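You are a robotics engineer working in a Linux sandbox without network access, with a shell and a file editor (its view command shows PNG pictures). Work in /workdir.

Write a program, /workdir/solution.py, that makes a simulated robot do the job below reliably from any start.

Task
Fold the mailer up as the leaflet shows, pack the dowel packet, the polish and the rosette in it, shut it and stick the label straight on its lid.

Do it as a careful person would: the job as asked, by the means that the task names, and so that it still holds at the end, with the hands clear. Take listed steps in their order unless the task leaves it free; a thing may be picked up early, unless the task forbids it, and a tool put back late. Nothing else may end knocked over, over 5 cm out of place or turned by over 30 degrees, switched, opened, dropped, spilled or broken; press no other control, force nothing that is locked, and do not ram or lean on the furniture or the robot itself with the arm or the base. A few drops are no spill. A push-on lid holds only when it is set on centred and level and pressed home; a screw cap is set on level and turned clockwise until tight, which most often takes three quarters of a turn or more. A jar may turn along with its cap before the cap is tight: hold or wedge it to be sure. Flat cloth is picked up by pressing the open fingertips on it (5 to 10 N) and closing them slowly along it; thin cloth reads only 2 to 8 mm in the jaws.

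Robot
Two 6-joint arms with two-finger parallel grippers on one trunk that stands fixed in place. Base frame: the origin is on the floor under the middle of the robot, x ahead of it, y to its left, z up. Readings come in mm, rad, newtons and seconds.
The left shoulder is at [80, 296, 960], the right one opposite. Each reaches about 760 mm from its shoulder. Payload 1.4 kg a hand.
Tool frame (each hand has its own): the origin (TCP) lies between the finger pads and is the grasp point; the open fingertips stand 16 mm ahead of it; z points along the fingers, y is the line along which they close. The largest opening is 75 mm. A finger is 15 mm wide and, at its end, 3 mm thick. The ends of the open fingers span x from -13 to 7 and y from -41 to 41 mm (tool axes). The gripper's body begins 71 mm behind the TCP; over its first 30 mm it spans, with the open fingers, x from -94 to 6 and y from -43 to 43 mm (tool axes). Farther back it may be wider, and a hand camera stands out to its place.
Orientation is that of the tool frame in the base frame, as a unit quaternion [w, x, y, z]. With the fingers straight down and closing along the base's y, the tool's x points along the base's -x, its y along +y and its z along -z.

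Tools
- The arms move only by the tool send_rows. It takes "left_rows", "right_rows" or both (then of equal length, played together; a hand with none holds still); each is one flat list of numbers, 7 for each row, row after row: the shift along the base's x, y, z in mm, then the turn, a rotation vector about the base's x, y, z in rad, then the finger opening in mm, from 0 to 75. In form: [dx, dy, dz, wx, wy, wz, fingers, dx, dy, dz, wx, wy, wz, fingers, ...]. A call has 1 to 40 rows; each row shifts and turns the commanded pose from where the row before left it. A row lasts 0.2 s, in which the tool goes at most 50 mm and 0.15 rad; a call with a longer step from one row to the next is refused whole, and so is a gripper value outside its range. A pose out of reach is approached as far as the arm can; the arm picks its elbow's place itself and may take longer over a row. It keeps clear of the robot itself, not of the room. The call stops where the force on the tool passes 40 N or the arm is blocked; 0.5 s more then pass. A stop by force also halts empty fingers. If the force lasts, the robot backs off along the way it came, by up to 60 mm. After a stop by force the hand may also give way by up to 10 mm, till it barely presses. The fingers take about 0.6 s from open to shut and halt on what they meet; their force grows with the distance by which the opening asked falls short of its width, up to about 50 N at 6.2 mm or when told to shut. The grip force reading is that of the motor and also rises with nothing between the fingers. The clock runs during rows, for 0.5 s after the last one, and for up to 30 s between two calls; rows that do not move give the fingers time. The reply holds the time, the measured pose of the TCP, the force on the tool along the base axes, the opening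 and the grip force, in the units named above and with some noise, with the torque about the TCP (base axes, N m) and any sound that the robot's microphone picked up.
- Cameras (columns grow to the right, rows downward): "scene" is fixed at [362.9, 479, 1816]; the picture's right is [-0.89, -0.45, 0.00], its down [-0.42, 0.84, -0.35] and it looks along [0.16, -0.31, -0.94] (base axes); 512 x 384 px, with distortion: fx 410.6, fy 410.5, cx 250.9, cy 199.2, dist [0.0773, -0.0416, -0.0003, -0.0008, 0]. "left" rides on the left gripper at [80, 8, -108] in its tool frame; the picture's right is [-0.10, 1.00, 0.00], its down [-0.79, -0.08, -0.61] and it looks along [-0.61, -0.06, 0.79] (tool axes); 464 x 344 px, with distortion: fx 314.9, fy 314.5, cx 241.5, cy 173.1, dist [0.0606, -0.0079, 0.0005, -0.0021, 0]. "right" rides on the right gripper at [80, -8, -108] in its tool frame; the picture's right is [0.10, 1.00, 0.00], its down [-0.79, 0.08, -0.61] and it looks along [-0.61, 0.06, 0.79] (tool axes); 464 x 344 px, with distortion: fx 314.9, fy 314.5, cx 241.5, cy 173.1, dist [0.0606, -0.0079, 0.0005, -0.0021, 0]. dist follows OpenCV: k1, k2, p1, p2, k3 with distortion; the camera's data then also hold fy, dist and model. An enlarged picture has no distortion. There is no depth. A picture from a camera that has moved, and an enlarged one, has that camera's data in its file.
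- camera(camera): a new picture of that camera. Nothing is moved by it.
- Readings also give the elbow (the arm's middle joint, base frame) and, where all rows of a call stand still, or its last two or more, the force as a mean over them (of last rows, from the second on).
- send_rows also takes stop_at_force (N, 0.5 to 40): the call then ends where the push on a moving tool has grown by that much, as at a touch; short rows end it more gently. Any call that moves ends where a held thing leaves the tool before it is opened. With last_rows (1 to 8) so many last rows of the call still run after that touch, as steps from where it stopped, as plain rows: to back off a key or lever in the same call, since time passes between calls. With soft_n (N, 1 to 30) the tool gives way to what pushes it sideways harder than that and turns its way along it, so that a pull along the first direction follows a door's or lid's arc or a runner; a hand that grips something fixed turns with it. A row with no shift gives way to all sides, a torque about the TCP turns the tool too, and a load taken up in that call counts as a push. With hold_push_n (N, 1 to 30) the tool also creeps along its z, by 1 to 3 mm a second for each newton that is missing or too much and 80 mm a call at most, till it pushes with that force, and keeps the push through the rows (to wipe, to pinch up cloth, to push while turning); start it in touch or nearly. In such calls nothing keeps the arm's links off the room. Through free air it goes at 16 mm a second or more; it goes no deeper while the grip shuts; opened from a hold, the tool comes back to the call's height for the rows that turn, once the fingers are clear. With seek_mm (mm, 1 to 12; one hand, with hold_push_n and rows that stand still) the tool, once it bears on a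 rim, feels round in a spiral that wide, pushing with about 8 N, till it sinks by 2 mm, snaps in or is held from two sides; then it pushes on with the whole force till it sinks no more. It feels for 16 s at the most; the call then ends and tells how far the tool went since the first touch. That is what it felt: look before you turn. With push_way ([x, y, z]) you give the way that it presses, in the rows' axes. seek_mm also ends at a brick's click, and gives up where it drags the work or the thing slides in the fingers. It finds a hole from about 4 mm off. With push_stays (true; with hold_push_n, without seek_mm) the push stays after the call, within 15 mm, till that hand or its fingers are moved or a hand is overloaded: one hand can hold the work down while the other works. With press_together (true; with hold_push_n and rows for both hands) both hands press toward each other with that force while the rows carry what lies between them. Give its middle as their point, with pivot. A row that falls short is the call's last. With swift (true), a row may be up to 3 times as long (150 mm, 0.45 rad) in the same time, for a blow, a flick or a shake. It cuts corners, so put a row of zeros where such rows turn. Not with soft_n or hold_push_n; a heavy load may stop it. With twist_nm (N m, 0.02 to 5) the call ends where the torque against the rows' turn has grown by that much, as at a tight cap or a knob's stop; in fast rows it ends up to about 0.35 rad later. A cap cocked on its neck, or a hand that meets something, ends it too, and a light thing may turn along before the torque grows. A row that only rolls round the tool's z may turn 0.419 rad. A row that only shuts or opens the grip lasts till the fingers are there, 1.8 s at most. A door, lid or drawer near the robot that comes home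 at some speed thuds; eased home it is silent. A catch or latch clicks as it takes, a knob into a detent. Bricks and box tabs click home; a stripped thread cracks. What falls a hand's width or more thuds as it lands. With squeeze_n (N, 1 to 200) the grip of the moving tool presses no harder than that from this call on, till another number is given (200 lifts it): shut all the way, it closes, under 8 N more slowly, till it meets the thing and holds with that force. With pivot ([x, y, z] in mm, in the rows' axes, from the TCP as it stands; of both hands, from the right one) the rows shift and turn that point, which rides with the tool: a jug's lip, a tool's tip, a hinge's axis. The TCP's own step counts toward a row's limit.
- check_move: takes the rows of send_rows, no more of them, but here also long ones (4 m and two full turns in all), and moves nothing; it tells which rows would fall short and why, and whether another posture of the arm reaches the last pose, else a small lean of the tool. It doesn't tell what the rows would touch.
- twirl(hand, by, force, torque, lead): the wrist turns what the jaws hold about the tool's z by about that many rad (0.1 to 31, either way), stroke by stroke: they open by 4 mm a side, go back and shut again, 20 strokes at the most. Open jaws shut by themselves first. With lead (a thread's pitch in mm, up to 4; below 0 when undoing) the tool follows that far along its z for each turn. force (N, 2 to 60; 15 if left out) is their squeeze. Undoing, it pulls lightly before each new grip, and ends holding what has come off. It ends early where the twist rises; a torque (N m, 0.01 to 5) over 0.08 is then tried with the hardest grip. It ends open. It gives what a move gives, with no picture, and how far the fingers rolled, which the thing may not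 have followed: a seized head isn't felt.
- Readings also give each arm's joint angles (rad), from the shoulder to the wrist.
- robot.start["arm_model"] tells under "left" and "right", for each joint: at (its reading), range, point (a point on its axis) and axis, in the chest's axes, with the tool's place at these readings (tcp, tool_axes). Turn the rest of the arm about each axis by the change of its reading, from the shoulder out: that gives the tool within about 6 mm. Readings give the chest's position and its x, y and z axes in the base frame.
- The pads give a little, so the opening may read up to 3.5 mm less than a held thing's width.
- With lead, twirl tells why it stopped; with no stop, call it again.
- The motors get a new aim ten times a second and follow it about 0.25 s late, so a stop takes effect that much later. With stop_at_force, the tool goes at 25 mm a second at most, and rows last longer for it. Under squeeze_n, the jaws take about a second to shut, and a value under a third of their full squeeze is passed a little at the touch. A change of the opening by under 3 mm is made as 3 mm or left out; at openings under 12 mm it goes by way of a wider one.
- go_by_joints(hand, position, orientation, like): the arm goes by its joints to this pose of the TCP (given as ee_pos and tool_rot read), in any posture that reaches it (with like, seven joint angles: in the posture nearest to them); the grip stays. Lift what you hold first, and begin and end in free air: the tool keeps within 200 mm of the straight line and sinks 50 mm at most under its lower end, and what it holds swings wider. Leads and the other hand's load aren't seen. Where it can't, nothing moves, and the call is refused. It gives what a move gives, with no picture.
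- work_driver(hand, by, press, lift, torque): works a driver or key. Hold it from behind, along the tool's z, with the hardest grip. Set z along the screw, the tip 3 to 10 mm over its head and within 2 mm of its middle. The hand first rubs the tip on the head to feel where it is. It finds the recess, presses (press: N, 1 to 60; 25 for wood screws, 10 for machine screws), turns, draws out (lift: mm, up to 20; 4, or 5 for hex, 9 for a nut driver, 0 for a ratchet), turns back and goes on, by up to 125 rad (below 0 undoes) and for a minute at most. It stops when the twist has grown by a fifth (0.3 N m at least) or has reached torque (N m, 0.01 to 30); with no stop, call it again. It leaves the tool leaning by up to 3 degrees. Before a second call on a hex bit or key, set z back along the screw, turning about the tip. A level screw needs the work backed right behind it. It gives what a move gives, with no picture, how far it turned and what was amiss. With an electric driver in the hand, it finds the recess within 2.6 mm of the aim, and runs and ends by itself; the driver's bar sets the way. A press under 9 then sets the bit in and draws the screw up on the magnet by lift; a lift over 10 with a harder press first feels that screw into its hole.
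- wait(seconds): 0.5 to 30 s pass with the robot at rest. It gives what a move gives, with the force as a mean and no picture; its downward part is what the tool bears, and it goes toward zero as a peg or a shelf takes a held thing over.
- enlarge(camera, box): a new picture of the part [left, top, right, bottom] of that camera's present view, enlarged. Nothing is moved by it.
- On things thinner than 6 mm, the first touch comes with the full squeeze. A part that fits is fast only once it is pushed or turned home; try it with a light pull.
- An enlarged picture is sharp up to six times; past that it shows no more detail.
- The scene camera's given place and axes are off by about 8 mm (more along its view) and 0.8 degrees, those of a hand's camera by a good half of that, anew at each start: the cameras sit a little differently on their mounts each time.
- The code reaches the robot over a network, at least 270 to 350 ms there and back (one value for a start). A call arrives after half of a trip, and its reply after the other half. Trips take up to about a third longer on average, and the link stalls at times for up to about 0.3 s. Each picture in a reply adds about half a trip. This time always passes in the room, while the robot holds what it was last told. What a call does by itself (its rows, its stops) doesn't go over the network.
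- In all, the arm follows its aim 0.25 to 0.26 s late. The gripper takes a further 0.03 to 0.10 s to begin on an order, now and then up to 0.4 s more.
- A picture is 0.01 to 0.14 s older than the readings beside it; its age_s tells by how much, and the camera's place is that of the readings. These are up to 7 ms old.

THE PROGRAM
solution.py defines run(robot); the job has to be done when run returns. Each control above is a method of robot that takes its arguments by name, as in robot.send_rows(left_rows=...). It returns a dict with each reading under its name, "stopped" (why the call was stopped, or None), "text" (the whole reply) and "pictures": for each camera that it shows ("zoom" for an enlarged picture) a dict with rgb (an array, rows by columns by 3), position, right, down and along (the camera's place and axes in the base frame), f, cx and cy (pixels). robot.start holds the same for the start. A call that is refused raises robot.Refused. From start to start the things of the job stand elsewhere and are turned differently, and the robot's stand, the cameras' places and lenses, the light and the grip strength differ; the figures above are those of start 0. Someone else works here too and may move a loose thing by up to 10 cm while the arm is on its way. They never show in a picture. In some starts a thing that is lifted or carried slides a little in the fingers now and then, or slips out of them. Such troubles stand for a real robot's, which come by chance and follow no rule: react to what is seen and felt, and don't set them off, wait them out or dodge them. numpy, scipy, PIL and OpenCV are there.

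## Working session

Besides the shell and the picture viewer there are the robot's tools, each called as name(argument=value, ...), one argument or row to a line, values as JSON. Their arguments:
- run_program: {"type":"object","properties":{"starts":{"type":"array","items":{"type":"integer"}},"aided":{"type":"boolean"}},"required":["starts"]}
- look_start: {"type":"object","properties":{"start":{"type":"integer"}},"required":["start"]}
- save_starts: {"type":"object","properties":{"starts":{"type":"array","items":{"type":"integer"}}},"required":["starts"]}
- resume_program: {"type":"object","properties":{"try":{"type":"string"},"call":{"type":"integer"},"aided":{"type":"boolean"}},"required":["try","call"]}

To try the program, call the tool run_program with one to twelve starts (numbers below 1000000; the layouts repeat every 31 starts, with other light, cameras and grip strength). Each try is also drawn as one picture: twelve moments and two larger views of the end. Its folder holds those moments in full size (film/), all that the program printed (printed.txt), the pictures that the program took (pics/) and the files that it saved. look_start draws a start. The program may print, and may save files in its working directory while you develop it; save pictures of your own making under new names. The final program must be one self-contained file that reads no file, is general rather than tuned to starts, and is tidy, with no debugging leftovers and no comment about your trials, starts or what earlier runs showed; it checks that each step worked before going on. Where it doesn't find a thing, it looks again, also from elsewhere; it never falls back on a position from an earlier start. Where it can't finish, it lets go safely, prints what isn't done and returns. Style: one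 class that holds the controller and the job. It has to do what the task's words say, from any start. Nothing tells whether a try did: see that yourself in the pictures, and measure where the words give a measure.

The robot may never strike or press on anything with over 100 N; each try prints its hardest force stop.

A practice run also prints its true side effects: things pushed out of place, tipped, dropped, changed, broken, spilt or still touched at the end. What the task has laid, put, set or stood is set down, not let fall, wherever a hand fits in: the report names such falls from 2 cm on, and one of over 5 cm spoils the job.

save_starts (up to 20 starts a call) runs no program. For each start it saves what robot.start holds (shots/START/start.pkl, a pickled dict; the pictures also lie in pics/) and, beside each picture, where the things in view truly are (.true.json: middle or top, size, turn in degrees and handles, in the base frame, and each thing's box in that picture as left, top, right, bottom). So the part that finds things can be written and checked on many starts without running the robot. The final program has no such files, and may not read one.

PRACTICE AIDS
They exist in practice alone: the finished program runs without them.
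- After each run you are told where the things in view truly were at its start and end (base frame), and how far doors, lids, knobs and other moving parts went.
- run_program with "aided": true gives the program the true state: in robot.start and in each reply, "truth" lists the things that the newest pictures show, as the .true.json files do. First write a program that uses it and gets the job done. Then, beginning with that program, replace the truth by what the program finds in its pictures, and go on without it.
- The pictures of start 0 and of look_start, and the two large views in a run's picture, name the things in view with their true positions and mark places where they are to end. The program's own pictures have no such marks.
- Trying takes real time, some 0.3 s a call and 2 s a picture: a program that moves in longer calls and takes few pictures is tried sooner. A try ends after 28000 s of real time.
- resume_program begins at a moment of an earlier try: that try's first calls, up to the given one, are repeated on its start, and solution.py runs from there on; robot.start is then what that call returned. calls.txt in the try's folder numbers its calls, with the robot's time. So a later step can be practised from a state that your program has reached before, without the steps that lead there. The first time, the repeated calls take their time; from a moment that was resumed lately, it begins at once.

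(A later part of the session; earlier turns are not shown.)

```bash
cd /workdir/dev; cat src/60_fold.py
```

```text
    # ---------------------------------------------------------------- the ways of the fingers

    @staticmethod
    def base_area(xs=(-70, 70), ys=(-36, 36)):
        return [(*xs, *ys, 0)]

    @staticmethod
    def side_areas(angles):
        """Where the side walls can be held down while they lie flat."""
        return [(s * inner, s * outer, -38, 38, drawback) for side, s in SIDES.items()
                for inner, outer, drawback in ((105, 136, 2), (162, 190, 3))
                if angles[f"{side} outer wall"] < 4 and bend_of(angles, side) < 8]

    @staticmethod
    def scoop_way(name, across, depth, tilt, lean, flip):
        """The pad of an open finger catches the far edge of a row of flat panels and lifts them round a crease."""
        panel = PANELS[name]
        push, reach = -panel["out"], ROWS[name][1]
        R = pusher(push, tilt, lean, flip)
        hinge = (panel["hinge"] + across * panel["axis"] + flip * 35 * R[:, 1]) * [1, 1, 0] + sole(R, 70) * Z + depth * R[:, 2]
        way = [stop(hinge - (reach + 5 + depth) * push + height * Z, R, 70) for height in (40, 0)]
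        for angle in np.linspace(0, 42, 6):
            tipped = turn(panel["axis"], angle)
            force = tipped @ ((4 if depth else 5) * push + (angle > 0) * panel["moment"] / reach * Z)
            way.append(stop(hinge - reach * tipped @ push, R, 70, {name: angle}, force))
        return way

    @staticmethod
    def notch_way(share, lean):
        """The fingers spread in the front wall's notch, with their straight edges ahead, and lift the wall."""
        panel, R = PANELS["front wall"], pusher(X, 0, lean, 1)
        way = [stop(vec(0, -104, height), R) for height in (40, 0)]
        for angle in np.linspace(0, 42, 6):
            tipped, held = turn(X, -angle), turn(X, -share * angle)
            way.append(stop(panel["hinge"] + tipped @ (-46 * Y) + held @ vec(0, -6.4, -1.5), held @ R, 19, {"front wall": angle},
                            tipped @ vec(0, 3, min(angle / 8, 1) * panel["moment"] / 46)))
        return way

    def lift_work(self, angles, name):
        """Friction alone cannot lift the short front wall: a pad gets under it beyond the table's edge, or its notch is used."""
        scoop = partial(self.scoop_way, name)
        if name == "front wall":
            choices = [(abs(lean) / 15 + (32 - tilt) / 5, scoop, s * across, 10, tilt, lean, flip) for s, across, tilt, lean, flip in
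                       product((1, -1), range(26, 76, 12), (16, 23, 32), range(-45, 46, 15), (1, -1))]
            choices += [(9 - 5 * share + abs(lean + 8) / 4, self.notch_way, share, lean)
                        for share, lean in product((0.6, 0.45, 0.3, 0.15, 0), (-3, -5, -8, -12, -16))]
        else:
            choices = [(abs(lean) / 8 + (tilt - 5) / 6, scoop, across, 0, tilt, lean, flip) for across, tilt, lean, flip in
                       product((-27, 27), (5, 14), (-24, -12, 0, 12, 24), (1, -1))]
        holds = self.presses(self.base_area(ys=(-30, 22 if name == "front wall" else 36)))
        work = self.lay_out(angles, [name], lambda script, *settings: script(*settings), choices, holds)
        lower = -np.sign(work["R"][:, 2, 2, 1:2]) * work["opening"][:, 1:2] / 2 * work["R"][:, 2, :, 1]
        return dict(work, foot=work["tip"][:, 2] + lower + Z)

    def crease_work(self, angles, side):
        """The shut fingers raise a side wall, bend its upper part over the ears and press that down outside them."""
        s, names = SIDES[side], [f"{side} {part}" for part in ("outer wall", "wall top", "inner wall")]
        # The three creases' angles, the fingertips' distance from the last one, and their push.
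        marks = [(92, 20, 6, 34, 1.5), (92, 38, 8, 36, 2), (92, 56, 10, 34, 2), (92, 72, 10, 28, 2), (90, 84, 10, 26, 2.5),
                 (74, 72, 8, 23, 1.5), (60, 84, 10, 22, 2), (46, 98, 10, 22, 2.5), (32, 110, 10, 22, 2.5),
                 (17, 122, 10, 22, 3), (2, 138, 10, 22, 3)]

        def script(across, tilt, lean, flip):
            way = self.swing_way(angles, names[0], 88, -s * across, (tilt, -10), lean, flip)
            R = pusher(-s * X, 17, lean, flip)
            for *folds, reach, push in marks:
                folds = dict(zip(names, folds))
                tip, normal = touching({**angles, **folds}, names[2], vec(s * (153 + reach), across, 0), R, 0)
                way.append(stop(tip, R, 0, folds, push * normal))
            return way + [stop(tip - 25 * normal, R), stop(tip - 25 * normal + 25 * s * X + 20 * Z, R)]

        choices = [(lean / 10 + (45 - tilt) / 5 + abs(y) / 12, y, tilt, -s * lean, flip) for y, tilt, lean, flip in
                   product((-24, -12, 0), (45, 35), (5, 15, 25, 35), (1, -1))]
        return self.lay_out(angles, row_and_ears(side), script, choices, self.presses(self.base_area((-10 * s, -70 * s))))

    @staticmethod
    def swing_way(angles, name, top, across, tilts, lean, flip):
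        """The shut fingers go under the end of a raised row of panels and push it round its first crease."""
        panel, rest, (last, length, near) = PANELS[name], angles[name], ROWS[name]
        way = []
        for angle in rest + (top - rest) * np.linspace(0, 1, int((top - rest) / 14) + 3) ** 1.2:
            reach = np.interp(angle, (75, 120), (length - 13, near))
            point = (panel["hinge"] + across * panel["axis"] + reach * panel["out"]) * [1, 1, 0]
            chain = [n for n in PANELS[last]["chain"]
                     if name in PANELS[n]["chain"] and (point - PANELS[n]["hinge"]) @ panel["out"] > 0]
            R = pusher(-panel["out"], np.interp(angle, (45, 130), tilts), lean, flip)
            push = spring(name, rest, angle) / (reach + 3)
            folds = {**bowed(angles, chain[:-1], point, push), name: angle}
            tip, normal = touching({**angles, **folds}, chain[0], point, R, 0)
            tip[2] = max(tip[2], 1.5 + sole(R))
            way.append(stop(tip, R, 0, folds, push * normal))
        first = way[0]
        outside = first["tip"] + np.interp(rest, (15, 60), (26, 14)) * panel["out"] + 14 * max(-cos(rest), 0) * Z
        return [stop(outside + 45 * Z + 8 * panel["out"], first["R"]), stop(outside, first["R"])] + way

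    def swing_work(self, angles, name, top):
        areas = self.side_areas(angles) + ([] if top > 130 else self.base_area())
        offsets = (-75, -30, 30, 75) if name == "front wall" else (-64, -30, 30, 64)
        choices = [(abs(lean) / 10 + abs(tilts[0] - 45) / 5, across, tilts, lean, flip) for across, tilts, lean, flip in
                   product(offsets, ((45, 45), (45, 20), (35, 0)), (-35, -15, 0, 15, 35), (1, -1))]
        return self.lay_out(angles, [name], partial(self.swing_way, angles, name, top), choices, self.presses(areas))

    @staticmethod
    def upright(angles):
        """How far the back wall may rise without bringing the wings into the way of a side wall that is still straight."""
        straight = any(bend_of(angles, side) < 55 for side in SIDES)
        return max(89 - 0.53 * angles["lid"], 80) if straight else 90

    def lean_work(self, angles):
        """A back wall that has risen too far is pushed back by way of its lid."""
        def script(across, tilt, lean, flip):
            R, way = pusher(Y, tilt, lean, flip), []
            for share in np.linspace(-0.1, 1, 6):
                folds = {"back wall": angles["back wall"] + share * (self.upright(angles) - 18 - angles["back wall"]),
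                         "lid": angles["lid"] - 9 * share}
                tip, normal = touching({**angles, **folds}, "lid", vec(across, 185, CARD), R, 0)
                way.append(stop(tip, R, 0, folds, abs(share) * normal))
            return [stop(way[0]["tip"] - 12 * Y - back * R[:, 2], R) for back in (45, 0)] + way

        choices = [(abs(lean) / 10 + abs(across) / 40, across, tilt, lean, flip)
                   for across, tilt, lean, flip in product((-45, 0, 45), (35, 45, 55), (-30, -15, 0, 15, 30), (1, -1))]
        return self.lay_out(angles, ["lid"], script, choices, self.presses(self.base_area() + self.side_areas(angles)))

    def upright_work(self, angles, name):
        """A creased wall that has been pushed back is pushed upright: the back wall by way of a wing of its lid."""
        if name == "front wall":
            return self.swing_work(angles, name, 93)

        def script(side, tilt, lean, flip):
            R, way = pusher(-Y, tilt, -SIDES[side] * lean, flip), []
            for angle in np.linspace(angles[name] - 3, self.upright(angles) + 1, 6):
                tip, normal = touching({**angles, name: angle}, f"{side} wing", vec(SIDES[side] * 106, 165, 0), R, 0)
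                way.append(stop(tip, R, 0, {name: angle}, 0.4 * normal))
            return [stop(way[0]["tip"] + 10 * Y - back * R[:, 2], R) for back in (45, 0)] + way

        choices = [(abs(lean - 50) / 10, side, tilt, lean, flip)
                   for side, tilt, lean, flip in product(SIDES, (-10, 5, 20, 35), (20, 35, 50, 65), (1, -1))]
        return self.lay_out(angles, [name], script, choices, self.presses(self.base_area() + self.side_areas(angles)))

    @staticmethod
    def flap_way(angles, name, top, along, reach, lever, gives, slope, veer, roll):
        """The shut fingers sweep an ear or a wing round toward the panel that bears it, which gives way a little."""
        panel, rest, wall = PANELS[name], angles[name], PANELS[name]["parent"]
        point, inward = vec(panel["hinge"][0], along, 0) + reach * panel["out"], -PANELS[wall]["out"]
        way = []
        for angle in np.linspace(rest, top, 10):
            give = np.interp(angle - rest, (0, 15), (0, 1)) * np.interp(angle, (20, 90, 150), gives)
            folds = {name: angle, wall: angles[wall] + give}
            R = tool_axes(-panel["out"] * cos(slope) - Z * sin(slope), inward) @ turn(Z, roll)
            R = turn(cross(panel["out"], inward), np.interp(angle, (30, 130), veer)) @ R
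            tip, normal = touching({**angles, **folds}, name, point, R, 0)
            way.append(stop(tip, R, 0, folds, normal * spring(name, rest, angle) / lever))
        first = way[0]
        outside = first["tip"] + 10 * (panel["out"] * sin(rest) - inward * cos(rest))
        return [stop(outside - back * first["R"][:, 2], first["R"]) for back in (55, 0)] + way

    @staticmethod
    def flap_choices(slopes, veers):
        return [(abs(slope - slopes[2]) / 15 + abs(veer[0] - veers[0][0]) / 10 + (roll % 180 > 0), slope, veer, roll)
                for slope, veer, roll in product(slopes, veers, range(0, 360, 45))]

    def ear_work(self, angles, name):
        script = partial(self.flap_way, angles, name, 158, 1.05 * PANELS[name]["hinge"][1], 31, 31, (6, 0, -10))
        choices = self.flap_choices((30, 42, 55, 70), ((0, 0), (0, 30), (-20, -20), (-20, 10), (15, 35)))
        return self.lay_out(angles, [name], script, choices, self.presses(self.base_area() + self.side_areas(angles)))

    def wing_work(self, angles, name):
        """The fingers come from the front and begin on the wing's edge, for the lid yields first to a push nearer in."""
        script = partial(self.flap_way, angles, name, 163, 149, 31, 26, (10, 0, -17))
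        choices = self.flap_choices((15, 23, 31, 42), ((42, 42), (42, 25), (52, 52), (35, 55), (32, 32)))
        cards = [card_points({**pushed_back(angles), name: angle}) for angle in np.linspace(angles[name], 163, 10)]
        return dict(self.lay_out(angles, [name], script, choices), holds=self.clear_of([self.clamps(SIDES, True)], cards))

    def roll_work(self, angles, side):
        """One finger raises a creased side wall and backs it, while the other pushes its inner part over and down."""
        s, names = SIDES[side], [f"{side} {part}" for part in ("outer wall", "wall top", "inner wall")]
        outer, top, inner = (angles[name] for name in names)
        # The two upper creases' angles, the pad's distance from the last one, the hand's least tilt, the push.
        steps = [*np.linspace((top, inner, 38, 10, 0), (80, 70, 43, 10, 2.2), 6),
                 (76, 86, 38, 5, 2.4), (68, 104, 32, 0, 2.4), (64, 116, 27, 0, 2.4)]

        def script(across, flatter, lean, flip):
            way, steep = [], np.interp(top + inner, (55, 80), (60, 50)) - flatter
            for angle in np.linspace(outer - 3, 89, 5):
                R = pusher(-s * X, np.interp(angle, (40, 80), (45, steep)), lean, flip)
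                pad, normal = touching({**angles, names[0]: angle}, names[0], vec(s * 133, across, 0), R, -flip)
                way.append(stop(pad + flip * 37 * R[:, 1], R, 74, {names[0]: angle}, normal * (angle - outer) / 35))
            for *folds, reach, least, push in steps:
                folds, point = dict(zip(names, (89, *folds))), vec(s * (153 + reach), across, 0)
                x, _, z = placed({**angles, **folds}, names[2], point)
                slant = max(least, heading((96 - s * x, z - 41)))
                R = pusher(-s * X, slant, lean, flip)
                pad, normal = touching({**angles, **folds}, names[2], point, R, flip)
                opening = (max(95 - s * pad[0], 0) + 1) / cos(slant)
                way.append(stop(pad - flip * opening / 2 * R[:, 1], R, opening, folds, normal * push - 2 * s * X))
            first = way[0]
            start = [stop(first["tip"] + 8 * s * X - back * first["R"][:, 2], first["R"], 74) for back in (50, 0)]
            return start + way + [stop(way[-1]["tip"] - 55 * R[:, 2], R, 24, folds)]

        choices = [(lean / 10 + abs(y) / 12 + flatter / 2, y, flatter, -s * lean, flip) for y, flatter, lean, flip in
                   product((-24, -12, 0, 12), (0, 5), (5, 15, 25, 35), (1, -1))]
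        return self.lay_out(angles, row_and_ears(side), script, choices, self.presses(self.base_area((-10 * s, -70 * s))),
                            *[self.clamps([OTHER[side]])] * int(locked(angles, OTHER[side])))

    def tuck_work(self, angles, top):
        """While the other hand holds the lid, the shut fingers push the tuck round, at first by its edge."""
        rest = angles["tuck"]

        def script(across, tilt, lean, flip):
            R, way = pusher(Y, tilt, lean, flip), []
            for angle in np.linspace(rest, top, 9):
                tip, normal = touching({**angles, "tuck": angle}, "tuck", vec(across, 237, 0), R, 0)
                way.append(stop(tip, R, 0, {"tuck": angle}, normal * spring("tuck", rest, angle) / 23))
            outside = way[0]["tip"] - 10 * unit(way[0]["force"])
            return [stop(outside + back * (Z - 0.4 * R[:, 2]), R) for back in (35, 0)] + way

        choices = [(abs(lean) / 10 + abs(across) / 20 + abs(tilt - 35) / 4, across, tilt, lean, flip) for across, tilt, lean, flip in
                   product((-30, 0, 30), (20, 28, 35, 45), (-30, -15, 0, 15, 30), (1, -1))]
        return self.lay_out(angles, ["tuck"], script, choices, self.clamps(lid=panel_frames(angles)["lid"]))

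    def enter_work(self, angles):
        """With the mailer propped, the fingers straddle the tuck's crease, squeeze it past the front wall and press the lid home."""
        lid, tuck = angles["lid"], angles["tuck"]
        seat = np.clip(lid + 12, 40, 50)
        # The lid's and the tuck's angles, the front pad's distance from their crease, the tilt, the jaws' slack, the push.
        marks = [(lid, tuck, 29.5, 0, 2, 0, 0), ((lid + seat) / 2, tuck + 31, 33, 0, 5.3, 1.1, -2.1),
                 (seat + 4, 65, 38.5, 2, 0.4, -0.6, -1.2), (seat + 5.5, 108, 33.5, seat - 2, 3.8, 1.8, -1.2),
                 *((angle, 108, 33.5, angle - 1.5, 3.8, 1.9, -1.4) for angle in (seat / 2 + 32, 60, 71))]

        def script(across, least, most, lean, flip):
            way, corner = [], -7 * abs(sin(lean))
            for *folds, reach, tilt, slack, ahead, up in marks:
                folds, R = dict(zip(("lid", "tuck"), folds)), pusher(Y, np.clip(tilt, least, most), lean, flip)
                frames, closing = panel_frames({**angles, **folds}), flip * R[:, 1]
                (top, on_top), (front, on_front) = frames["lid"], frames["tuck"]
                pad = front @ vec(across, 204 + reach, 0) + on_front
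                opening = min((on_top - pad) @ top[:, 2] / (closing @ top[:, 2]) + slack, 73)
                way.append(stop(pad + opening / 2 * closing + corner * R[:, 2], R, opening, folds, vec(0, ahead, up)))
            back = (pad + opening * closing - on_top) @ top
            for *folds, tilt, opening, share in [(74, 102, 50, 38, 0.5), (77, 100, 38, 44, 1), (84, 95, 28, 52, 1),
                                                 (91, 90, 25, 52, 1)]:
                folds, R = dict(zip(("lid", "tuck"), folds)), pusher(Y, tilt, lean, flip)
                tip = placed({**angles, **folds}, "lid", back + share * (vec(across, 184, 0) - back))
                way.append(stop(tip + R @ vec(0, -flip * opening / 2, corner), R, opening, folds, vec(0, -0.6, -3)))
            return [stop(way[0]["tip"] + height * Z, pusher(Y, max(tilt, least), lean, flip), way[0]["opening"])
                    for height, tilt in ((45, 12), (18, 0))] + way

        choices = [(lean ** 2 / 40 + least / 2 + (70 - most) / 2, 0, least, most, lean, flip)
                   for least, most, lean, flip in product((0, 10), (70, 62, 55), (-20, -10, 0, 10, 20), (1, -1))]
        return self.lay_out(angles, ["lid", "front wall"], script, choices, self.props())

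    def home_work(self, angles):
        """Both fingertips press the lid home near its front edge."""
        def script(across, tilt, flip):
            R, way = pusher(X, 0, tilt, flip), []
            for angle, push in zip(np.linspace(angles["lid"] - 2, 91, 5), (0, 3, 4, 4, 6)):
                tip = placed({**angles, "lid": angle}, "lid", vec(across, 184, 0)) + sole(R) * Z
                way.append(stop(tip, R, 28, {"lid": angle}, -push * Z))
            return [stop(way[0]["tip"] + height * Z, R, 28) for height in (45, 10)] + way

        choices = [(abs(tilt) / 10 + abs(across) / 10, across, tilt, flip)
                   for across, tilt, flip in product((-25, 0, 25), range(-45, 46, 15), (1, -1))]
        return self.lay_out(angles, ["lid"], script, choices)

    def grips(self, name):
        """Headings and leans in which the right hand can take a thing off the table, with their room to spare."""
        thing, (length, width, _) = self.things[name], THINGS[name]
        found = np.array(list(product(thing["yaw"] + np.arange(0, 360, 90 if width else 15), range(10, 61, 5))))
        tips, Rs = (np.array(part) for part in zip(*(grip_pose(thing["middle"] * [1, 1, 0] + TABLE * Z, *grip) for grip in found)))
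        q, slack = self.solve("right", np.stack([tips, tips + 70 * Z], 1), Rs[:, None])
        self.map_room(without=name)
        gaps = self.gaps(self.balls("right", q, 72.0), *self.surroundings("right")[:2]) + 9 * (np.arange(len(RADII)) < 6)
        self.map_room()
        spare = np.minimum(gaps.min((1, 2)), 60 * slack.min(1) - 3)
        return found[spare > 2], np.minimum(spare[spare > 2], 10)

    def pack_work(self, angles, name):
        """The right hand, leaning away from the lid, sets a thing down in the tray, clear of what is packed."""
        (length, width, height), (grips, spare), rng = THINGS[name], self.grips(name), np.random.default_rng(2)
        if not len(grips):
            raise Failure(f"the {name} is out of reach")
        card, packed = cKDTree(card_points(angles)), cKDTree(np.concatenate([[1e3 * Z], *self.packed.values()]))

        def script(x, y, heading, lean, grip, yaw):
            tip, R = grip_pose(vec(x, y, CARD + 1 + length / 2 * abs(sin(lean - grip[1]))), heading, lean)
            opening = (length if abs(cos(yaw - heading)) > 0.5 or not width else width) + 9
            return [stop(tip + share * (Z - lean / 90 * Y), R, opening) for share in (95, 65, 40, 20, 0)]

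        choices = []
        for n in rng.integers(len(grips), size=1500):
            x, y, heading, lean = rng.normal((*SPOTS[name], 0, grips[n, 1]), (6, 5, 12 if width else 20, 8))
            settings = x, y, heading, lean, grips[n], heading + self.things[name]["yaw"] - grips[n, 0]
            way, body = script(*settings), block((x, y), THINGS[name], settings[-1]) + (CARD - TABLE) * Z
            balls = np.array([s["tip"] + (HAND[:, :3] + np.outer(HAND[:, 3], Y) * s["opening"] / 2) @ s["R"].T for s in way])
            over_floor = balls[..., 2] > 15
            gap = min((card.query(balls)[0] - HAND[:, 4])[over_floor].min(), (packed.query(balls)[0] - HAND[:, 4]).min() + 3,
                      packed.query(body)[0].min(), *(np.r_[70, 49] - body[:, :2].max(0)), *(body[:, :2].min(0) + [70, 46]))
            if gap > 0 and abs(lean - grips[n, 1]) < 16:
                choices.append((20 - 2 * min(gap, 6) - spare[n] / 2 + abs(lean - grips[n, 1]) / 5
                                + np.hypot(*(vec(x, y) - SPOTS[name])) / 4 - 5, *settings))
        if not choices:
            raise Failure(f"there is no room for the {name}")
        return dict(self.lay_out(angles, ["base"], script, sorted(choices, key=lambda choice: choice[0])[:120]), hands={"right": True})

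    def peel_way(self, tilt, lean, flip):
        """The fingertips' places on their way round the label's free end and up off the feeder, and the hand's axes."""
        middle, yaw = self.label
        inward = -turn(Z, yaw) @ X
        marks = np.array([(-45, 45), (-30, 0), (0, 0), (3, 9), (9, 24), (15, 38), (21, 52), (21, 85)])
        return middle + (LABEL[1] / 2 - OVERHANG) * inward + marks @ [inward, Z], pusher(inward, tilt, lean, flip)

    @staticmethod
    def lay_way(side, grip, reach=OVERHANG, aside=0.0, skew=0.0):
        """The label's far edge goes onto the lid, the rest is lowered round that edge, and the open jaws draw back."""
        ahead, R = side * Y, pusher(side * Y, 52, grip[1] + skew, grip[2])
        far = LABEL_SPOT + LABEL[1] / 2 * ahead - aside * cross(Z, ahead)
        tips = [far + reach * (Z * sin(slope) - ahead * cos(slope)) + height * Z
                for slope, height in ((38, 60), (38, 22), (38, 0), (23, 0), (11, 0), (3, 0))]
        opened = tips[-1] + 8 * grip[2] * R[:, 1]
        return [stop(tip, R) for tip in tips] + [stop(opened - back * ahead + up * Z, R, 16)
                                                 for back, up in ((0, 0), (45, 4), (65, 45))]

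    def label_grips(self):
        """The grips in which a hand can take the label off its feeder: their drawbacks, their hands and their settings."""
        found = []
        for hand in SIDES:
            around = self.surroundings(hand)[:2]
            for grip in product((44, 52, 60, 68, 76), (-32, -20, -10, 0, 10, 20, 32), (1, -1)):
                q, slack = self.solve(hand, *self.peel_way(*grip))
                spare = min(self.gaps(self.balls(hand, q, 34.0), *around)[:, 22:].min(), 80 * slack.min() - 4, 10)
                if spare > 0:
                    found.append((10 - spare + abs(grip[0] - 52) / 4 + grip[1] ** 2 / 100, hand, grip))
        return found

    def label_work(self, angles, grips):
        """A hand lays the label on the lid, from the front or from behind, and the other presses on it."""
        if not grips:
            raise Failure("the label is out of reach")
        x, y, z = LABEL_SPOT
        choices = [(drawback, side, grip) for drawback, _, grip in grips for side in (1, -1)]
        hands = {hand: np.repeat([grip[1] == hand for grip in grips], 2) for _, hand, _ in grips}
        holds = self.presses([(x - 22, x + 22, y - 28, y + 28, 0)], z)
        return dict(self.lay_out(angles, ["base"], self.lay_way, choices, holds), hands=hands, unheld=5)

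    def dab_work(self, angles, middle):
        """Both fingertips press the label down, from one end to the other."""
        def script(side, lean, flip):
            R = pusher(X, 0, lean, flip)
            tips = [middle + side * y * Y + sole(R) * Z for y in (30, 10, -10, -30)]
            return [stop(tip, R, 28) for tip in (tips[0] + 45 * Z, *tips, tips[-1] + 45 * Z)]

        choices = [(abs(lean) / 10 + (side < 0), side, lean, flip)
                   for side, lean, flip in product((1, -1), range(-45, 46, 15), (1, -1))]
        return self.lay_out(angles, ["base"], script, choices)
```

```bash
cd /workdir/dev; cat src/50_plan.py
```

```text
    # ---------------------------------------------------------------- planning

    def lay_out(self, angles, creases, script, choices, *holds):
        """All ways to work on some creases, one for each (drawback, settings), and all holds for the other hand.

        Ways in which the fingers come near card that these creases do not carry count as worse."""
        ways = [script(*settings) for _, *settings in choices]
        cards = [card_points({**angles, **s["folds"]}) for s in ways[0]]
        work = {key: np.array([[s[key] for s in way] for way in ways], float) for key in ("tip", "R", "opening", "force")}
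        gap, carried = np.full(len(ways), 7.0), np.any([RIDES[name] for name in creases], 0)[SOURCE]
        for i, card in enumerate(cards):
            card = cKDTree(card[~carried & (card[:, 2] > 2 * CARD)])
            gap = np.minimum(gap, finger_gap(card, *(work[key][:, i] for key in ("tip", "R", "opening"))))
        return dict(work, settings=choices, ways=ways, cards=[cKDTree(card) for card in cards], hands=dict.fromkeys(SIDES, True),
                    cost=[choice[0] for choice in choices] + (7 - gap) ** 2, holds=holds and self.clear_of(holds, cards),
                    unheld=0, weight=1, gap=gap)

    @staticmethod
    def presses(areas, height=CARD, count=12000):
        """Ways to press on one of some areas, each given by its x and y limits and its drawback; and their level."""
        rng = np.random.default_rng(1)
        opening = rng.choice((0.0, 36.0, 62.0), count)
        angles = rng.uniform((0, -58, -180), (360, 58, 180), (count, 3))
        angles[opening > 0, 2] = 0
        Rs = Rotation.from_euler("ZYZ", angles, degrees=True).as_matrix() @ DOWN
        area, half = np.array(areas, float)[rng.integers(len(areas), size=count)], np.abs(Rs[:, :2, 1].T * opening / 2).T
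        low, high = np.sort(area[:, :4].reshape(-1, 2, 2)).transpose(2, 0, 1) + [half, -half]
        tips = np.c_[low + rng.random((count, 2)) * (high - low), height + sole(Rs)]
        holds = dict(tip=np.stack([tips, tips + 10 * Z - 35 * Rs[..., 2]], 1), R=np.stack([Rs, Rs], 1),
                     opening=np.c_[opening, opening], cost=np.abs(angles[:, 1]) / 15 + area[:, 4] + 2 * (opening == 0),
                     pressed=np.ones(count))
        return {key: value[(high >= low).all(1)] for key, value in holds.items()}, height + 6

    @staticmethod
    def clamps(sides=(), front=False, lid=None):
        """Ways to hold finished walls, or a lid with this frame by an edge, between the jaws; and their level."""
        if lid:
            found = [(lid[0] @ vec(s * 66, y, CARD / 2) + lid[1], -85 * R[:, 2], R, abs(slope - 35) / 10 + (165 - y) / 10)
                     for s, y, slope, flip in product((1, -1), (145, 155, 165), range(15, 60, 10), (1, -1))
                     for R in [lid[0] @ tool_axes(vec(-s * cos(slope), -sin(slope), 0), flip * Z)] if R[2, 0] > 0 or y < 150]
        else:
            spots = [(vec(SIDES[side] * 89.7, y, 42), X) for side, y in product(sides, range(-30, 13, 6))]
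            spots += [(vec(s * x, -51.6, 42), Y) for x in range(22, 65, 7) for s in (1, -1) if front]
            found = [(tip + up * Z, (28 - up) * Z - 40 * R[:, 2] * [1, 1, 0] if front else 25 * (Z - R[:, 2]), R, abs(lean) / 20 + up)
                     for (tip, across), up, lean, flip in product(spots, (0, 4) if front else (0,), range(-60, 61, 5), (1, -1))
                     for R in [pusher(across, 0, lean, flip)]]
        tips, backs, Rs, costs = (np.array(part) for part in zip(*found))
        return dict(tip=np.stack([tips, tips + backs], 1), R=np.stack([Rs, Rs], 1), opening=np.full((len(tips), 2), CLAMP),
                    cost=costs, pressed=0 * costs), 300 if lid else 60

    @staticmethod
    def props(count=12000):
        """Ways to stand the shut fingers against the back wall, so that they nudge the mailer ahead; and their level."""
        x, z, *angles = np.random.default_rng(1).uniform((-45, 30, -60, -65, -180), (45, 48, 10, 65, 180), (count, 5)).T
        Rs = Rotation.from_euler("XYZ", np.transpose(angles), degrees=True).as_matrix() @ DOWN
        corner = sole(turn(X, 90) @ Rs)
        tips = np.c_[x, 50 + corner, z]
        return dict(tip=np.stack([tips, tips + 14 * Y - 35 * Rs[..., 2]], 1), R=np.stack([Rs, Rs], 1),
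                    opening=np.zeros((count, 2)), cost=np.abs(x) / 8 + corner / 4, pressed=np.zeros(count)), 58

    @staticmethod
    def clear_of(kinds, cards):
        """Those of some kinds of holds that keep clear of the card as it moves, and of all of it above their level."""
        swept, clear = cKDTree(np.unique(np.concatenate(cards).round(), axis=0)), []
        moving = [card[np.abs(card - cards[0]).max(1) > 1] for card in cards]
        for holds, level in kinds:
            local = HAND[:, :3] + np.multiply.outer(holds["opening"][:, 0] / 2, HAND[:, 3])[..., None] * Y
            balls = holds["tip"][:, :, None] + (local @ holds["R"][:, 0].transpose(0, 2, 1))[:, None]
            gap = swept.query(balls, distance_upper_bound=80)[0] - CARD / 2 + TOUCH[:len(HAND)] - HAND[:, 4]
            avoided = cKDTree(np.concatenate(moving + [cards[0][cards[0][:, 2] > level]]))
            fingers = avoided.query(balls[:, :, :22], distance_upper_bound=40)[0] - HAND[:22, 4]
            k = np.flatnonzero((gap.min((1, 2)) > 4) & (fingers.min((1, 2)) > 5))[:1400]
            if holds["opening"][0, 0] == CLAMP:
                k = k[finger_gap(cKDTree(cards[0]), holds["tip"][k, 0], holds["R"][k, 0], CLAMP) > 5]
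            clear.append({key: value[k] for key, value in holds.items()})
        holds = {key: np.concatenate([holds[key] for holds in clear]) for key in clear[0]}
        return dict(holds, foot=holds["tip"][:, 0], cards=[swept, swept])

    def footing(self, options, M, origin):
        """How far inside the table's edge each option bears on the table, or how far outside it that goes below its top."""
        if "foot" not in options:
            return np.full(M.shape[:-2] + (len(options["tip"]),), np.inf)
        return np.sign(options["foot"][:, 2]) * (origin[..., :1] + M[..., 0, :] @ options["foot"].T - self.edge) - 5

    def rate(self, hand, options, place, allowed=True):
        """The options that this hand can do at a place: their numbers, their room to spare and the arm's balls."""
        M, origin = box_frame(place)
        q, slack = self.solve(hand, origin + options["tip"] @ M.T, M @ options["R"])
        footing = self.footing(options, M, origin)
        k = np.flatnonzero((slack.min(1) > 0.07) & (footing > 3) & allowed)
        balls, spare = self.balls(hand, q[k], options["opening"][k]), np.minimum(80 * slack[k].min(1), footing[k])
        for i, card in enumerate(options["cards"]):
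            spare = np.minimum(spare, self.gaps(balls[:, i], card, place, touch=TOUCH).min(1))
        return k[spare > 3], spare[spare > 3], balls[spare > 3]

    def choose(self, work, place):
        """The best hand, way and hold for a piece of work at a place, or None."""
        holds, best, (M, origin) = work["holds"], dict(score=-np.inf), box_frame(place)
        for hand, allowed in work["hands"].items():
            k, spare, balls = self.rate(hand, work, place, allowed)
            if len(k) and holds:
                j, free, others = self.rate(OTHER[hand], holds, place)
                if not len(j):
                    continue
                first = np.argsort(holds["cost"][j] - np.minimum(free, 15))[:300]
                j, free, others = j[first], free[first], others[first]
                q = self.solve(OTHER[hand], origin + holds["tip"][j, 0] @ M.T, M @ holds["R"][j, 0])[0]
                give, hardest = self.pressing(OTHER[hand], q)
            merits = np.minimum(spare, 15) - work["cost"][k]
            for i in np.argsort(-merits)[:12]:
                plan = dict(settings=work["settings"][k[i]], hand=hand, way=work["ways"][k[i]], score=merits[i])
                if merits[i] <= best["score"]:
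                    break
                if not holds:
                    best = plan
                    continue
                path = balls[i, work["unheld"]:]
                apart = np.minimum(gaps_between(others[:, 0], path).min(1) - 6, free)
                pressed = holds["pressed"][j]
                press = pressed * needed_press(holds["tip"][j, 0], holds["opening"][j, 0], work["tip"][k[i]], work["force"][k[i]])
                force = pressed * np.minimum(np.clip(1.7 * press, 15, 22), hardest)
                scores = merits[i] + np.minimum(apart, 15) - 15 - holds["cost"][j] - np.maximum(press - 0.55 * force, 0)
                scores[(apart < 3) | (press > 1.1 * force)] = -np.inf
                for n in np.argsort(-scores)[:8]:
                    if scores[n] <= best["score"]:
                        break
                    hold = [stop(tip, holds["R"][j[n], 0], holds["opening"][j[n], 0]) for tip in holds["tip"][j[n]]]
                    # The robot keeps the arms clear of itself as they are commanded, not as they stand.
                    sunk = self.balls(OTHER[hand], q[n] + force[n] * give[n], 0.0)
                    if np.minimum(self.clearance(sunk) - RADII, gaps_between(sunk, path))[22:UPPER_ARM].min() > 0:
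                        best = dict(plan, hold=hold, press=force[n], score=scores[n])
        return best if "way" in best else None

    def pressing(self, hand, q):
        """For many postures: how far the joints give for each newton that the tips press down, and the most they can press."""
        tips = self.balls(hand, q[:, None] + 1e-3 * np.eye(7, 6), 0.0)[:, :, 0]
        J = 1e3 * (tips[:, :6] - tips[:, 6:])
        give = -J[..., 2] / STIFFNESS
        return give, (MOST_LAG - 24) / np.linalg.norm((give[..., None] * J).sum(1), axis=1)

    def handles(self):
        """Grips by which the mailer can be slid: a wall between the jaws, a finger in a slot or, once it is shut, a push."""
        angles, front = self.angles, self.angles["front wall"]
        if angles["lid"] + angles["back wall"] > 165:
            return [stop(22 * Z - push * (100.2, 58.6, 0), pusher(cross(push, Z), tilt, lean, flip), 60, force=push)
                    for push, (tilt, lean, flip) in
                    product((X, -X, Y, -Y), ((0, 0, 1), (25, 0, 1), (-25, 0, 1), (0, 40, 1), (0, 40, -1)))]
        tilts = [0] * int(front > 60) + [90 - front] * int(35 < front < 70)
        fronts = [stop(placed(angles, "front wall", vec(x, -95, CARD / 2)) + 8 * R[:, 2], R, CLAMP)
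                  for tilt, flip, (x, lean) in product(tilts, (-1, 1), ((-30, 0), (30, 25), (-30, -25), (30, 45), (-30, -45)))
                  for R in [pusher(Y, tilt, lean, flip)]]
        slope = sum(angles[name] for name in ("back wall", "lid", "tuck"))
        tucks = [stop(placed(angles, "tuck", vec(-lean / 2, 236, CARD / 2)), pusher(Y, slope - 90, lean, flip), 48)
                 for lean, flip in product((0, 30, -30, 55, -55), (-1, 1))
                 if 55 < slope < 135 and not any(locked(angles, side) for side in SIDES)]
        sides = [stop(vec(s * 89.7, y, z), pusher(X, 0, lean, flip), CLAMP) for (y, z, lean, flip), (side, s) in
                 product(((-14, 40, 40, -1), (-27, 40, 25, -1), (-12, 46, 25, 1), (0, 46, 30, 1)), SIDES.items())
                 if locked(angles, side)]
        slots = [stop((s * np.mean(SLOT[:2]) * X + flip * 31 * R[:, 1]) * [1, 1, 0] + sole(R, 60) * Z, R, 60, force=-Z)
                 for (way, tilt), flip, (side, s) in product(((-1, 9), (-1, 22), (1, 20)), (-1, 1), SIDES.items())
                 for R in [pusher(way * s * X, tilt, 0, flip)] if not locked(angles, side)]
        card = card_points(pushed_back(angles))
        raised = cKDTree(np.r_[card[card[:, 2] > 2 * CARD], [1e3 * Z]])
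        return [grip for grip in fronts + sides + tucks + slots
                if (raised.query(grip["tip"] + HAND[22:, :3] @ grip["R"].T)[0] > HAND[22:, 4] + 6).all()
                and finger_gap(raised, grip["tip"], grip["R"], grip["opening"]) > 5]

    def routes(self):
        """All places to which the mailer can be slid, what that costs, and a function that gives the legs there."""
        axes = [self.place[i] + step * np.arange(np.floor((low - self.place[i]) / step), (high - self.place[i]) / step + 1)
                for i, (low, high, step) in enumerate([(self.edge - 20, 580, 15), (-130, 440, 15)])]
        axes.append(self.place[2] + 7.5 * np.arange(48))
        cells = np.stack(np.meshgrid(*axes, indexing="ij"), -1)
        shape, cells = cells.shape[:3], cells.reshape(-1, 3)
        start = np.abs(cells - self.place).sum(1).argmin()
        Ms, origins = Rotation.from_euler("z", cells[:, 2:], degrees=True).as_matrix(), cells * [1, 1, 0] + TABLE * Z

        card = card_points(self.angles)
        balance = Ms[:, 0] @ card.mean(0) + origins[:, 0] - self.edge
        clearance = np.minimum(balance - 20, 30)
        rim = np.concatenate([PANELS[name]["rim"] @ R.T + t for name, (R, t) in panel_frames(self.angles).items()])
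        for point in rim[np.unique(np.round(rim / 20), axis=0, return_index=True)[1]]:
            clearance = np.minimum(clearance, self.clearance(Ms @ point + origins, STAND[1 + (point[2] < 25)]) - 3)
        valid = np.flatnonzero(clearance >= min(10, clearance[start] - 2))

        def within_reach(hand, grip, some):
            tips, Rs = origins[some] + Ms[some] @ grip["tip"], Ms[some] @ grip["R"]
            q, slack = self.solve(hand, tips, Rs)
            slack = np.minimum(slack, self.solve(hand, tips - 45 * Rs[..., 2], Rs)[1])
            k = (slack > 0.13) & (tips[:, 0] > self.edge + 45) if grip["force"][2] else slack > 0.08
            balls, some = self.balls(hand, q[k], grip["opening"]), some[k]
            wrist = (balls[:, len(HAND):][:, :3] - origins[some, None]) @ Ms[some]
            return some[(self.gaps(balls, touch=TOUCH).min(1) > 5) & (tree.query(wrist, distance_upper_bound=52)[0] > 52).all(1)]

        tree, edges, grips = cKDTree(card_points(pushed_back(self.angles))), [], self.handles()
        modes = [(hand, grips[i]) for i in self.rng.permutation(len(grips)) for hand in sorted(SIDES.keys() - self.carried)]
        modes = sorted(modes, key=lambda mode: -len(within_reach(*mode, np.array([start]))))[:28]
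        if not modes:
            raise Failure("the mailer offers no hold by which to slide it")
        size, number = len(cells), np.arange(len(cells)).reshape(shape)
        for m, (hand, grip) in enumerate(modes, 1):
            here, push = within_reach(hand, grip, valid), Ms[start] @ grip["force"]
            usable, taking = np.isin(number.ravel(), here), 300 - 200 * push[2] + grip["tip"][2] / 2 + 60 * grip["R"][2, 2]
            edges += [(here, here + m * size, np.full(len(here), taking)), (here + m * size, here, np.ones(len(here)))]
            for step in product((-1, 0, 1), repeat=3):
                if not any(step) or push[:2].any() and (step[2] or unit(vec(*step)) @ -push < 0.92):
                    continue
                there = np.roll(number, step, (0, 1, 2)).ravel()[here]
                ok = usable[there] & (np.abs(cells[there] - cells[here])[:, :2].max(1) < 16)
                weight = np.linalg.norm(np.multiply(step, (15, 15, 20))) * (1 + (30 - clearance[there[ok]]) / 10)
                edges.append((here[ok] + m * size, there[ok] + m * size, weight))
        a, b, weight = (np.concatenate(part) for part in zip(*edges))
        cost, previous = dijkstra(csr_matrix((weight, (a, b)), ((len(modes) + 1) * size,) * 2), indices=start,
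                                  return_predecessors=True)
        k = np.flatnonzero(np.isfinite(cost[:size]) & (clearance > 14) & (balance > 50))

        def first_leg(i):
            nodes = [k[i]]
            if k[i] == start:
                return None
            while nodes[0] != start:
                nodes.insert(0, previous[nodes[0]])
            nodes = np.array(nodes[1:])
            end = np.flatnonzero(nodes < size)[0]
            path = cells[nodes[:end] % size]
            path[:, 2] = np.unwrap(path[:, 2], period=360)
            return *modes[nodes[0] // size - 1], path

        return cells[k], cost[k] + 15 * (30 - clearance[k]), first_leg

    def best_place(self, works, places, costs):
        """The number of the place that suits the first piece of work and as many of the next as can be."""
        def reach(hand, options, allowed=True):
            few = np.flatnonzero(np.broadcast_to(allowed, len(options["tip"])))
            few = few[((np.arange(41) + self.rng.random()) / 41 * len(few)).astype(int)]
            total, footing = 0, self.footing({key: options[key][few] for key in {"tip", "foot"} & set(options)}, Ms[going], origins[going])
            for n, firm in zip(few, footing.T > 8):
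                tips = origins[going, None] + options["tip"][n, 1::3] @ Ms[going].swapaxes(1, 2)
                Rs = Ms[going, None] @ options["R"][n, 1::3]
                free = firm & (self.clearance(tips - 100 * Rs[..., 2]) > 50).all(1)
                total += np.clip(free * self.solve(hand, tips, Rs)[1].min(1) - 0.05, 0, 0.2)
            return total

        pool = self.rng.permutation(len(places))[:2500]
        Ms = Rotation.from_euler("z", places[pool, 2:], degrees=True).as_matrix()
        origins, ease, going = places[pool] * [1, 1, 0] + TABLE * Z, -costs[pool] / 1500, np.ones(len(pool), bool)
        for work in works:
            best = np.zeros(len(pool))
            for hand, allowed in work["hands"].items():
                held = 2 * reach(OTHER[hand], work["holds"]) if work["holds"] else 2
                best[going] = np.maximum(best[going], np.minimum(reach(hand, work, allowed), held))
            going &= best > 0
            ease += work["weight"] * going * (2 + np.minimum(best, 2) / 2)
        tried, best, weights = [], (-np.inf, None), [work["weight"] * (1 if n else 3) for n, work in enumerate(works)]
        for i in pool[np.argsort(-ease)]:
            if len(tried) >= (40 if best[0] > 9 * sum(weights) else 120):
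                break
            if any(np.abs(np.r_[places[i, :2] - p[:2], 3 * wrap(places[i, 2] - p[2])]).max() < 25 for p in tried):
                continue
            tried.append(places[i])
            total = -costs[i] / 150
            for n, work in enumerate(works):
                plan = total + 14 * sum(weights[n:]) > best[0] and self.choose(work, places[i])
                worth = 10 + min(plan["score"], 8) / 2 + min(plan["score"], 0) if plan else -np.inf
                if n and worth < 1:
                    break
                total += weights[n] * worth
            for miss in ((7, 7, 4), (-7, 7, -4), (7, -7, -4), (-7, -7, 4)):
                total -= 5 * (total > best[0] and not self.choose(works[0], places[i] + miss))
            if total > best[0]:
                best = total, i
        self.note("best", best[0], len(works), len(tried))
        return best[1]
```

```bash
cd /workdir/dev; cat src/80_job.py; cat l.sh
```

```text
    # ---------------------------------------------------------------- the job

    def look_round(self):
        """Find the things that are still to be packed, and all else that is in the way."""
        self.park(*SIDES)
        pic = self.look()
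        if self.label is None:
            self.note_label(self.find_label(pic))
        self.things.update({name: thing for name, thing in self.find_things(pic).items() if name not in self.packed})
        self.find_clutter(pic)

    def get_ready(self):
        """Find all things, and calibrate both arms and all cameras on the flat blank."""
        self.park(*SIDES)
        self.sightings, self.fix = [], {hand: ARM_USUAL.copy() for hand in SIDES}
        self.place = self.find_blank(self.look())
        if self.place is None:
            raise Failure("the blank cannot be found")
        M, origin = box_frame(self.place)
        pic = self.zoom(origin + M @ BALANCE, 640)
        self.place = self.fit_edges([pic], (20, 14, 9, 6, 3, 2), (15, 5))["place"]
        self.note("sight", self.sight(pic), self.place)
        self.find_table(self.look())
        self.look_round()
        for hand in SIDES:
            self.survey(hand)
            self.park(hand)
            self.check_unmoved()
        self.label = None
        self.find_table(self.look())
        self.look_round()
        self.check()

    def next_folds(self, angles, best):
        """The folds that may come next: their names, their works, their actions, and what should or may come of them."""
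        def end_height(name):
            face, reach, _ = ROWS[name]
            return placed(angles, face, (PANELS[name]["hinge"] + reach * PANELS[name]["out"]) * [1, 1, 0])[2]

        def swing(name, top):
            return fold(f"raise the {name}", partial(self.swing_work, angles, name, top), self.swing, {name: sprung(top)})

        def side_fold(side):
            outer, bend = f"{side} outer wall", bend_of(angles, side)
            if bend >= 55:
                return fold(f"roll the {outer}", partial(self.roll_work, angles, side), self.roll,
                            side_wall(side, 89, 179), side_wall(side, 48, 115))
            if end_height(outer) < 7 and angles[outer] < 45:
                return fold(f"lift the {outer}", partial(self.lift_work, angles, outer), self.lift, {outer: 12})
            return fold(f"crease the {outer}", partial(self.crease_work, angles, side), self.crease,
                        side_wall(side, 18, 73), side_wall(side, 48, 20))

        if end_height("front wall") < 5.5:
            return [fold("lift the front wall", partial(self.lift_work, angles, "front wall"), self.lift, {"front wall": 15})]
        if best["front wall"] < 33:
            return [swing("front wall", 88)]
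        if end_height("back wall") < 8:
            return [fold("lift the lid", partial(self.lift_work, angles, "back wall"), self.lift, {"back wall": 0, "lid": 7})]
        if best["back wall"] < 82:
            return [swing("back wall", 158)]
        if best["front wall"] < 81:
            return [swing("front wall", 166)]
        sides = [side for side in SIDES if not locked(angles, side)]
        ears = [fold(f"turn in the {ear}", partial(self.ear_work, angles, ear), self.swing, {ear: 92, PANELS[ear]["parent"]: 68})
                for ear in (f"{side} {end} ear" for side in sides for end in ("back", "front")) if angles[ear] < 72]
        walls = [fold(name, partial(self.upright_work, angles, wall), self.swing, {wall: 82})
                 for wall, least in (("back wall", 73), ("front wall", 76)) for name in [f"set the {wall} upright"]
                 if angles[wall] < least - 2 * self.tries[name] and len(sides) == 2]
        straight = [side for side in sides if bend_of(angles, side) < 55]
        failed = sum(self.tries[f"crease the {side} outer wall"] for side in straight)
        if straight and angles["back wall"] > self.upright(angles) + max(2.5 - 3 * failed, 0) + 2 * self.tries["lean the lid back"]:
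            walls.append(fold("lean the lid back", partial(self.lean_work, angles), self.swing,
                              {"back wall": self.upright(angles) - 2}))
        return ears or walls or [side_fold(side) for side in straight or sides]

    def next_flaps(self, angles, best):
        """The folds that may come next on the lid. Only the spring of its tuck holds it shut, so that is bent sparingly."""
        lowered, home = angles["lid"] + angles["back wall"] - 90, {"lid": 90, "tuck": 90, "back wall": 90}
        if lowered > 86 - self.tries["press the lid home"]:
            return []
        if lowered > 60:
            return [fold("press the lid home", partial(self.home_work, angles), self.swing, home)]
        if angles["tuck"] < 56 - 2 * self.tries["fold the tuck"] and min(angles[wing] for wing in LID_FLAPS[1:]) < 30:
            top = 122 + 4 * self.tries["fold the tuck"]
            return [fold("fold the tuck", partial(self.tuck_work, angles, top), self.sweep, {"tuck": 64})]
        wings = [fold(f"fold the {wing}", partial(self.wing_work, angles, wing), self.sweep, {wing: 92})
                 for wing in LID_FLAPS[1:] if angles[wing] < 84 - 2 * self.tries[f"fold the {wing}"]]
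        return wings or [fold("put the tuck in", partial(self.enter_work, angles), self.enter, home, {"lid": 33, "tuck": 62})]

    def relocate(self, works):
        """Slide the mailer to where the first of these pieces of work can be done, and as many more as can be."""
        self.tries["slide"] += 1
        self.look_round()
        places, costs, first_leg = self.routes()
        best = self.best_place(works, places, costs)
        if best is None:
            raise Failure("there is no place at which the hands reach the mailer")
        target = places[best]
        for _ in range(6):
            offsets = np.c_[places[:, :2] - target[:2], 3 * wrap(places[:, 2] - target[2])]
            leg = first_leg(np.linalg.norm(offsets, axis=1).argmin())
            self.note("target", target, leg and (leg[0], len(leg[2]), leg[2][-1]))
            if leg is None:
                return
            self.slide(*leg)
            self.check()
            if np.linalg.norm(np.r_[self.place[:2] - target[:2], 3 * wrap(self.place[2] - target[2])]) < 30:
                return
            places, costs, first_leg = self.routes()

    def outlook(self, next_folds, count=6):
        """The works of the folds ahead, if each comes out as it should."""
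        angles, best, works = self.angles, self.best, []
        while len(works) < count and (folds := next_folds(angles, best)):
            works.append(folds[0][1]())
            angles = {**angles, **folds[0][3][0]}
            best = {name: max(best[name], angle) for name, angle in angles.items()}
        return works

    def fold_once(self, next_folds):
        """Make one of the next folds, or slide the mailer to where that can be done; tells whether any was left."""
        self.best = {name: max(self.best[name], angle) for name, angle in self.angles.items()}
        folds = next_folds(self.angles, self.best)
        for name, lay_out, action, outcomes in folds:
            work = lay_out()
            work["cost"] += min(self.tries[name], 2) * self.rng.uniform(-2, 2, len(work["cost"]))
            plan = self.choose(work, self.place)
            self.note("fold", name, plan and plan["score"])
            if plan and plan["score"] > -6 - 8 * self.tries["slide"]:
                self.begin(name)
                self.carry_out(plan, action)
                self.mark("done")
                self.check(*outcomes)
                self.mark(name)
                return True
        if folds:
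            self.relocate(self.outlook(next_folds))
            self.mark("relocated")
        return bool(folds)

    def shut_once(self):
        """With its tuck folded the mailer is hard to slide, so it first goes to where the whole lid can be worked on."""
        if not self.tries["fold the tuck"] and not self.tries["slide"]:
            works = self.outlook(self.next_flaps)
            if grips := self.label and self.label_grips():
                shut = {**self.angles, **dict.fromkeys(("back wall", "lid", *LID_FLAPS), 90)}
                works.append(dict(self.label_work(shut, grips), weight=0.12))
            if not all((plan := self.choose(work, self.place)) and plan["score"] > 4 for work in works):
                self.relocate(works)
                self.mark("relocated")
        return self.fold_once(self.next_flaps)

    def begin(self, name):
        """Count a try at something, and give up what never comes out right."""
        self.tries[name] += 1
        self.tries["slide"] = 0
        if self.tries[name] > 9:
            raise Failure(f"it does not work to {name}")

    def search(self, hand, find, near):
        """What a function finds in a hand's pictures: first where it is thought to be, then all over the table."""
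        spots = [vec(self.edge + x, y, TABLE) for x, y in ((120, -330), (320, -330), (320, -110), (120, -110), (220, 110))]
        for spot in spots if near is None else [near, near, *spots]:
            q, _, Rs = self.views(hand, spot, 15, (220, 320))
            if len(q):
                self.travel(hand, q[np.argmin(4 * Rs[:, 2, 2] + np.abs(q - self.aim[hand]).max(1))], 75)
                if found := find(self.look(hand)):
                    return found
        return None

    def locate(self, name):
        """Find a thing on the table from above, and then more exactly with the right hand's camera; tells whether it is there."""
        self.look_round()
        self.note("from above", name, name in self.things and (self.things[name]["middle"].round(1), self.things[name]["yaw"], self.things[name]["match"]))
        found = self.search("right", lambda pic: self.find_things(pic).get(name), self.things.get(name, {}).get("middle"))
        self.note("from near", name, found and (found["middle"].round(1), found["yaw"], found["match"]), self.truth.get(name))
        if found:
            self.things[name] = found
            self.map_room()
        return bool(found)

    def pack(self, name):
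        """One try at packing a thing; tells whether it is still to be packed."""
        if name in self.packed:
            return False
        if not self.locate(name):
            raise Failure(f"the {name} cannot be found")
        work = self.pack_work(self.angles, name)
        plan = self.choose(work, self.place)
        self.note("pack", name, plan and (plan["score"], plan["settings"]))
        if plan is None:
            self.relocate([work] + [self.pack_work(self.angles, other) for other in self.things if other != name])
            self.mark("relocated")
            return True
        self.begin(f"pack the {name}")
        grip = plan["settings"][5]
        if self.fetch(name, grip):
            thing = self.things.pop(name)
            self.map_room()
            try:
                self.set_down(name, plan)
            finally:
                if name not in self.packed and self.holding(name):
                    self.put_back(thing, grip)
            self.check()
            self.mark("packed")
        return name not in self.packed

    def take_label(self):
        """One try at taking the label off its feeder, once the lid is within reach; tells whether it is still there."""
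        self.look_round()
        if self.label:
            self.note_label(self.find_label(self.zoom(self.label[0], 330)))
        else:
            self.note_label(self.search("right", self.find_label, None))
        if not self.label:
            raise Failure("the label cannot be found")
        work = self.label_work(self.angles, self.label_grips())
        plan = self.choose(work, self.place)
        if plan is None:
            self.relocate([work, self.dab_work(self.angles, LABEL_SPOT)])
            return True
        hand, grip = plan["hand"], plan["settings"][2]
        self.note("label", hand, plan["settings"], plan["score"], self.label, self.truth.get("label"))
        self.begin("take the label")
        self.note_label(self.search(hand, self.find_label, self.label[0]))
        self.note("near", self.label)
        if self.peel(hand, grip):
            self.carried = {hand: grip}
        return not self.carried

    def lay_label(self):
        """One try at laying the label on the lid; tells whether it is still held."""
        if not self.carried:
            return False
        (hand, grip), = self.carried.items()
        work = self.label_work(self.angles, [(0, hand, grip)])
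        plan = self.choose(work, self.place)
        if plan is None:
            self.relocate([work])
        else:
            self.lay(plan)
        return bool(self.carried)

    def label_on_lid(self):
        """The label's middle in the box's frame, and how far it is from straight."""
        self.check()
        M, origin = box_frame(self.place)
        found = self.find_label(self.zoom(origin + M @ LABEL_SPOT, 330), LABEL_SPOT[2])
        found = found or self.search("right", partial(self.find_label, height=LABEL_SPOT[2]), origin + M @ LABEL_SPOT)
        self.note("on lid", found and ((found[0] - origin) @ M, wrap(found[1] - self.place[2], 90)), self.truth.get("label"))
        if not found or (np.abs((found[0] - origin) @ M)[:2] > (70, 25)).any():
            raise Failure("the label is not on the lid")
        return (found[0] - origin) @ M, wrap(found[1] - self.place[2], 90)

    def press_label(self):
        """One try at pressing the label on; tells whether that is still to be done."""
        work = self.dab_work(self.angles, self.label_on_lid()[0])
        plan = self.choose(work, self.place)
        if plan is None:
            self.relocate([work])
            return True
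        self.carry_out(plan, self.dab)
        if abs(skew := self.label_on_lid()[1]) > 5:
            print(f"Not done: the label sits {abs(skew):.0f} degrees askew.")
        return False

    def persist(self, step):
        """Repeat a step while something is left of it; after a failure, take stock and try again."""
        failure, failures = None, 0
        while failures < 6:
            try:
                if failure and step != self.get_ready:
                    self.check()
                if self.tries["slide"] > 6:
                    raise Failure("the mailer cannot be slid to where the hands reach it")
                if not step():
                    return
                failure = None
            except Failure as error:
                failure, failures = error, failures + 1
                self.note("FAILURE", error, self.where(error))
        raise failure

    def steps(self):
        return {"find the blank": self.get_ready, "fold up the tray": partial(self.fold_once, self.next_folds),
                **{f"pack the {name}": partial(self.pack, name) for name in THINGS},
                "shut the mailer": self.shut_once, "take the label": self.take_label,
                "lay it on the lid": self.lay_label, "press it on": self.press_label}

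    def run(self):
        steps = self.steps()
        try:
            for name in list(steps):
                self.persist(steps[name])
                del steps[name]
                self.mark("STEP " + name)
        except Failure as failure:
            print(f"Not done: {', '.join(steps)}, because {failure}.")
        for hand in self.away[::-1]:
            try:
                self.park(hand)
            except Failure as failure:
                print(f"Not done: clear the {hand} hand away, because {failure}.")


def run(robot):
    MailerJob(robot).run()
#!/bin/sh
# usage: l.sh RUN FROM TO
for f in /workdir/runs/$1*; do
awk -F'[][]' -v a=${2:-0} -v b=${3:-99999} '$2>=a && $2<=b || $2==""' $f/log.txt | sed 's/[rl][bf]e=[0-9]* //g; s/fw=\(89\|90\) //g; s/[lr][wi][tw]=[0-9]* //g; s/[lr]ow=\(89\|90\) //g; s/rerr //; s/, /,/g' | cut -c1-${4:-200}
done
```

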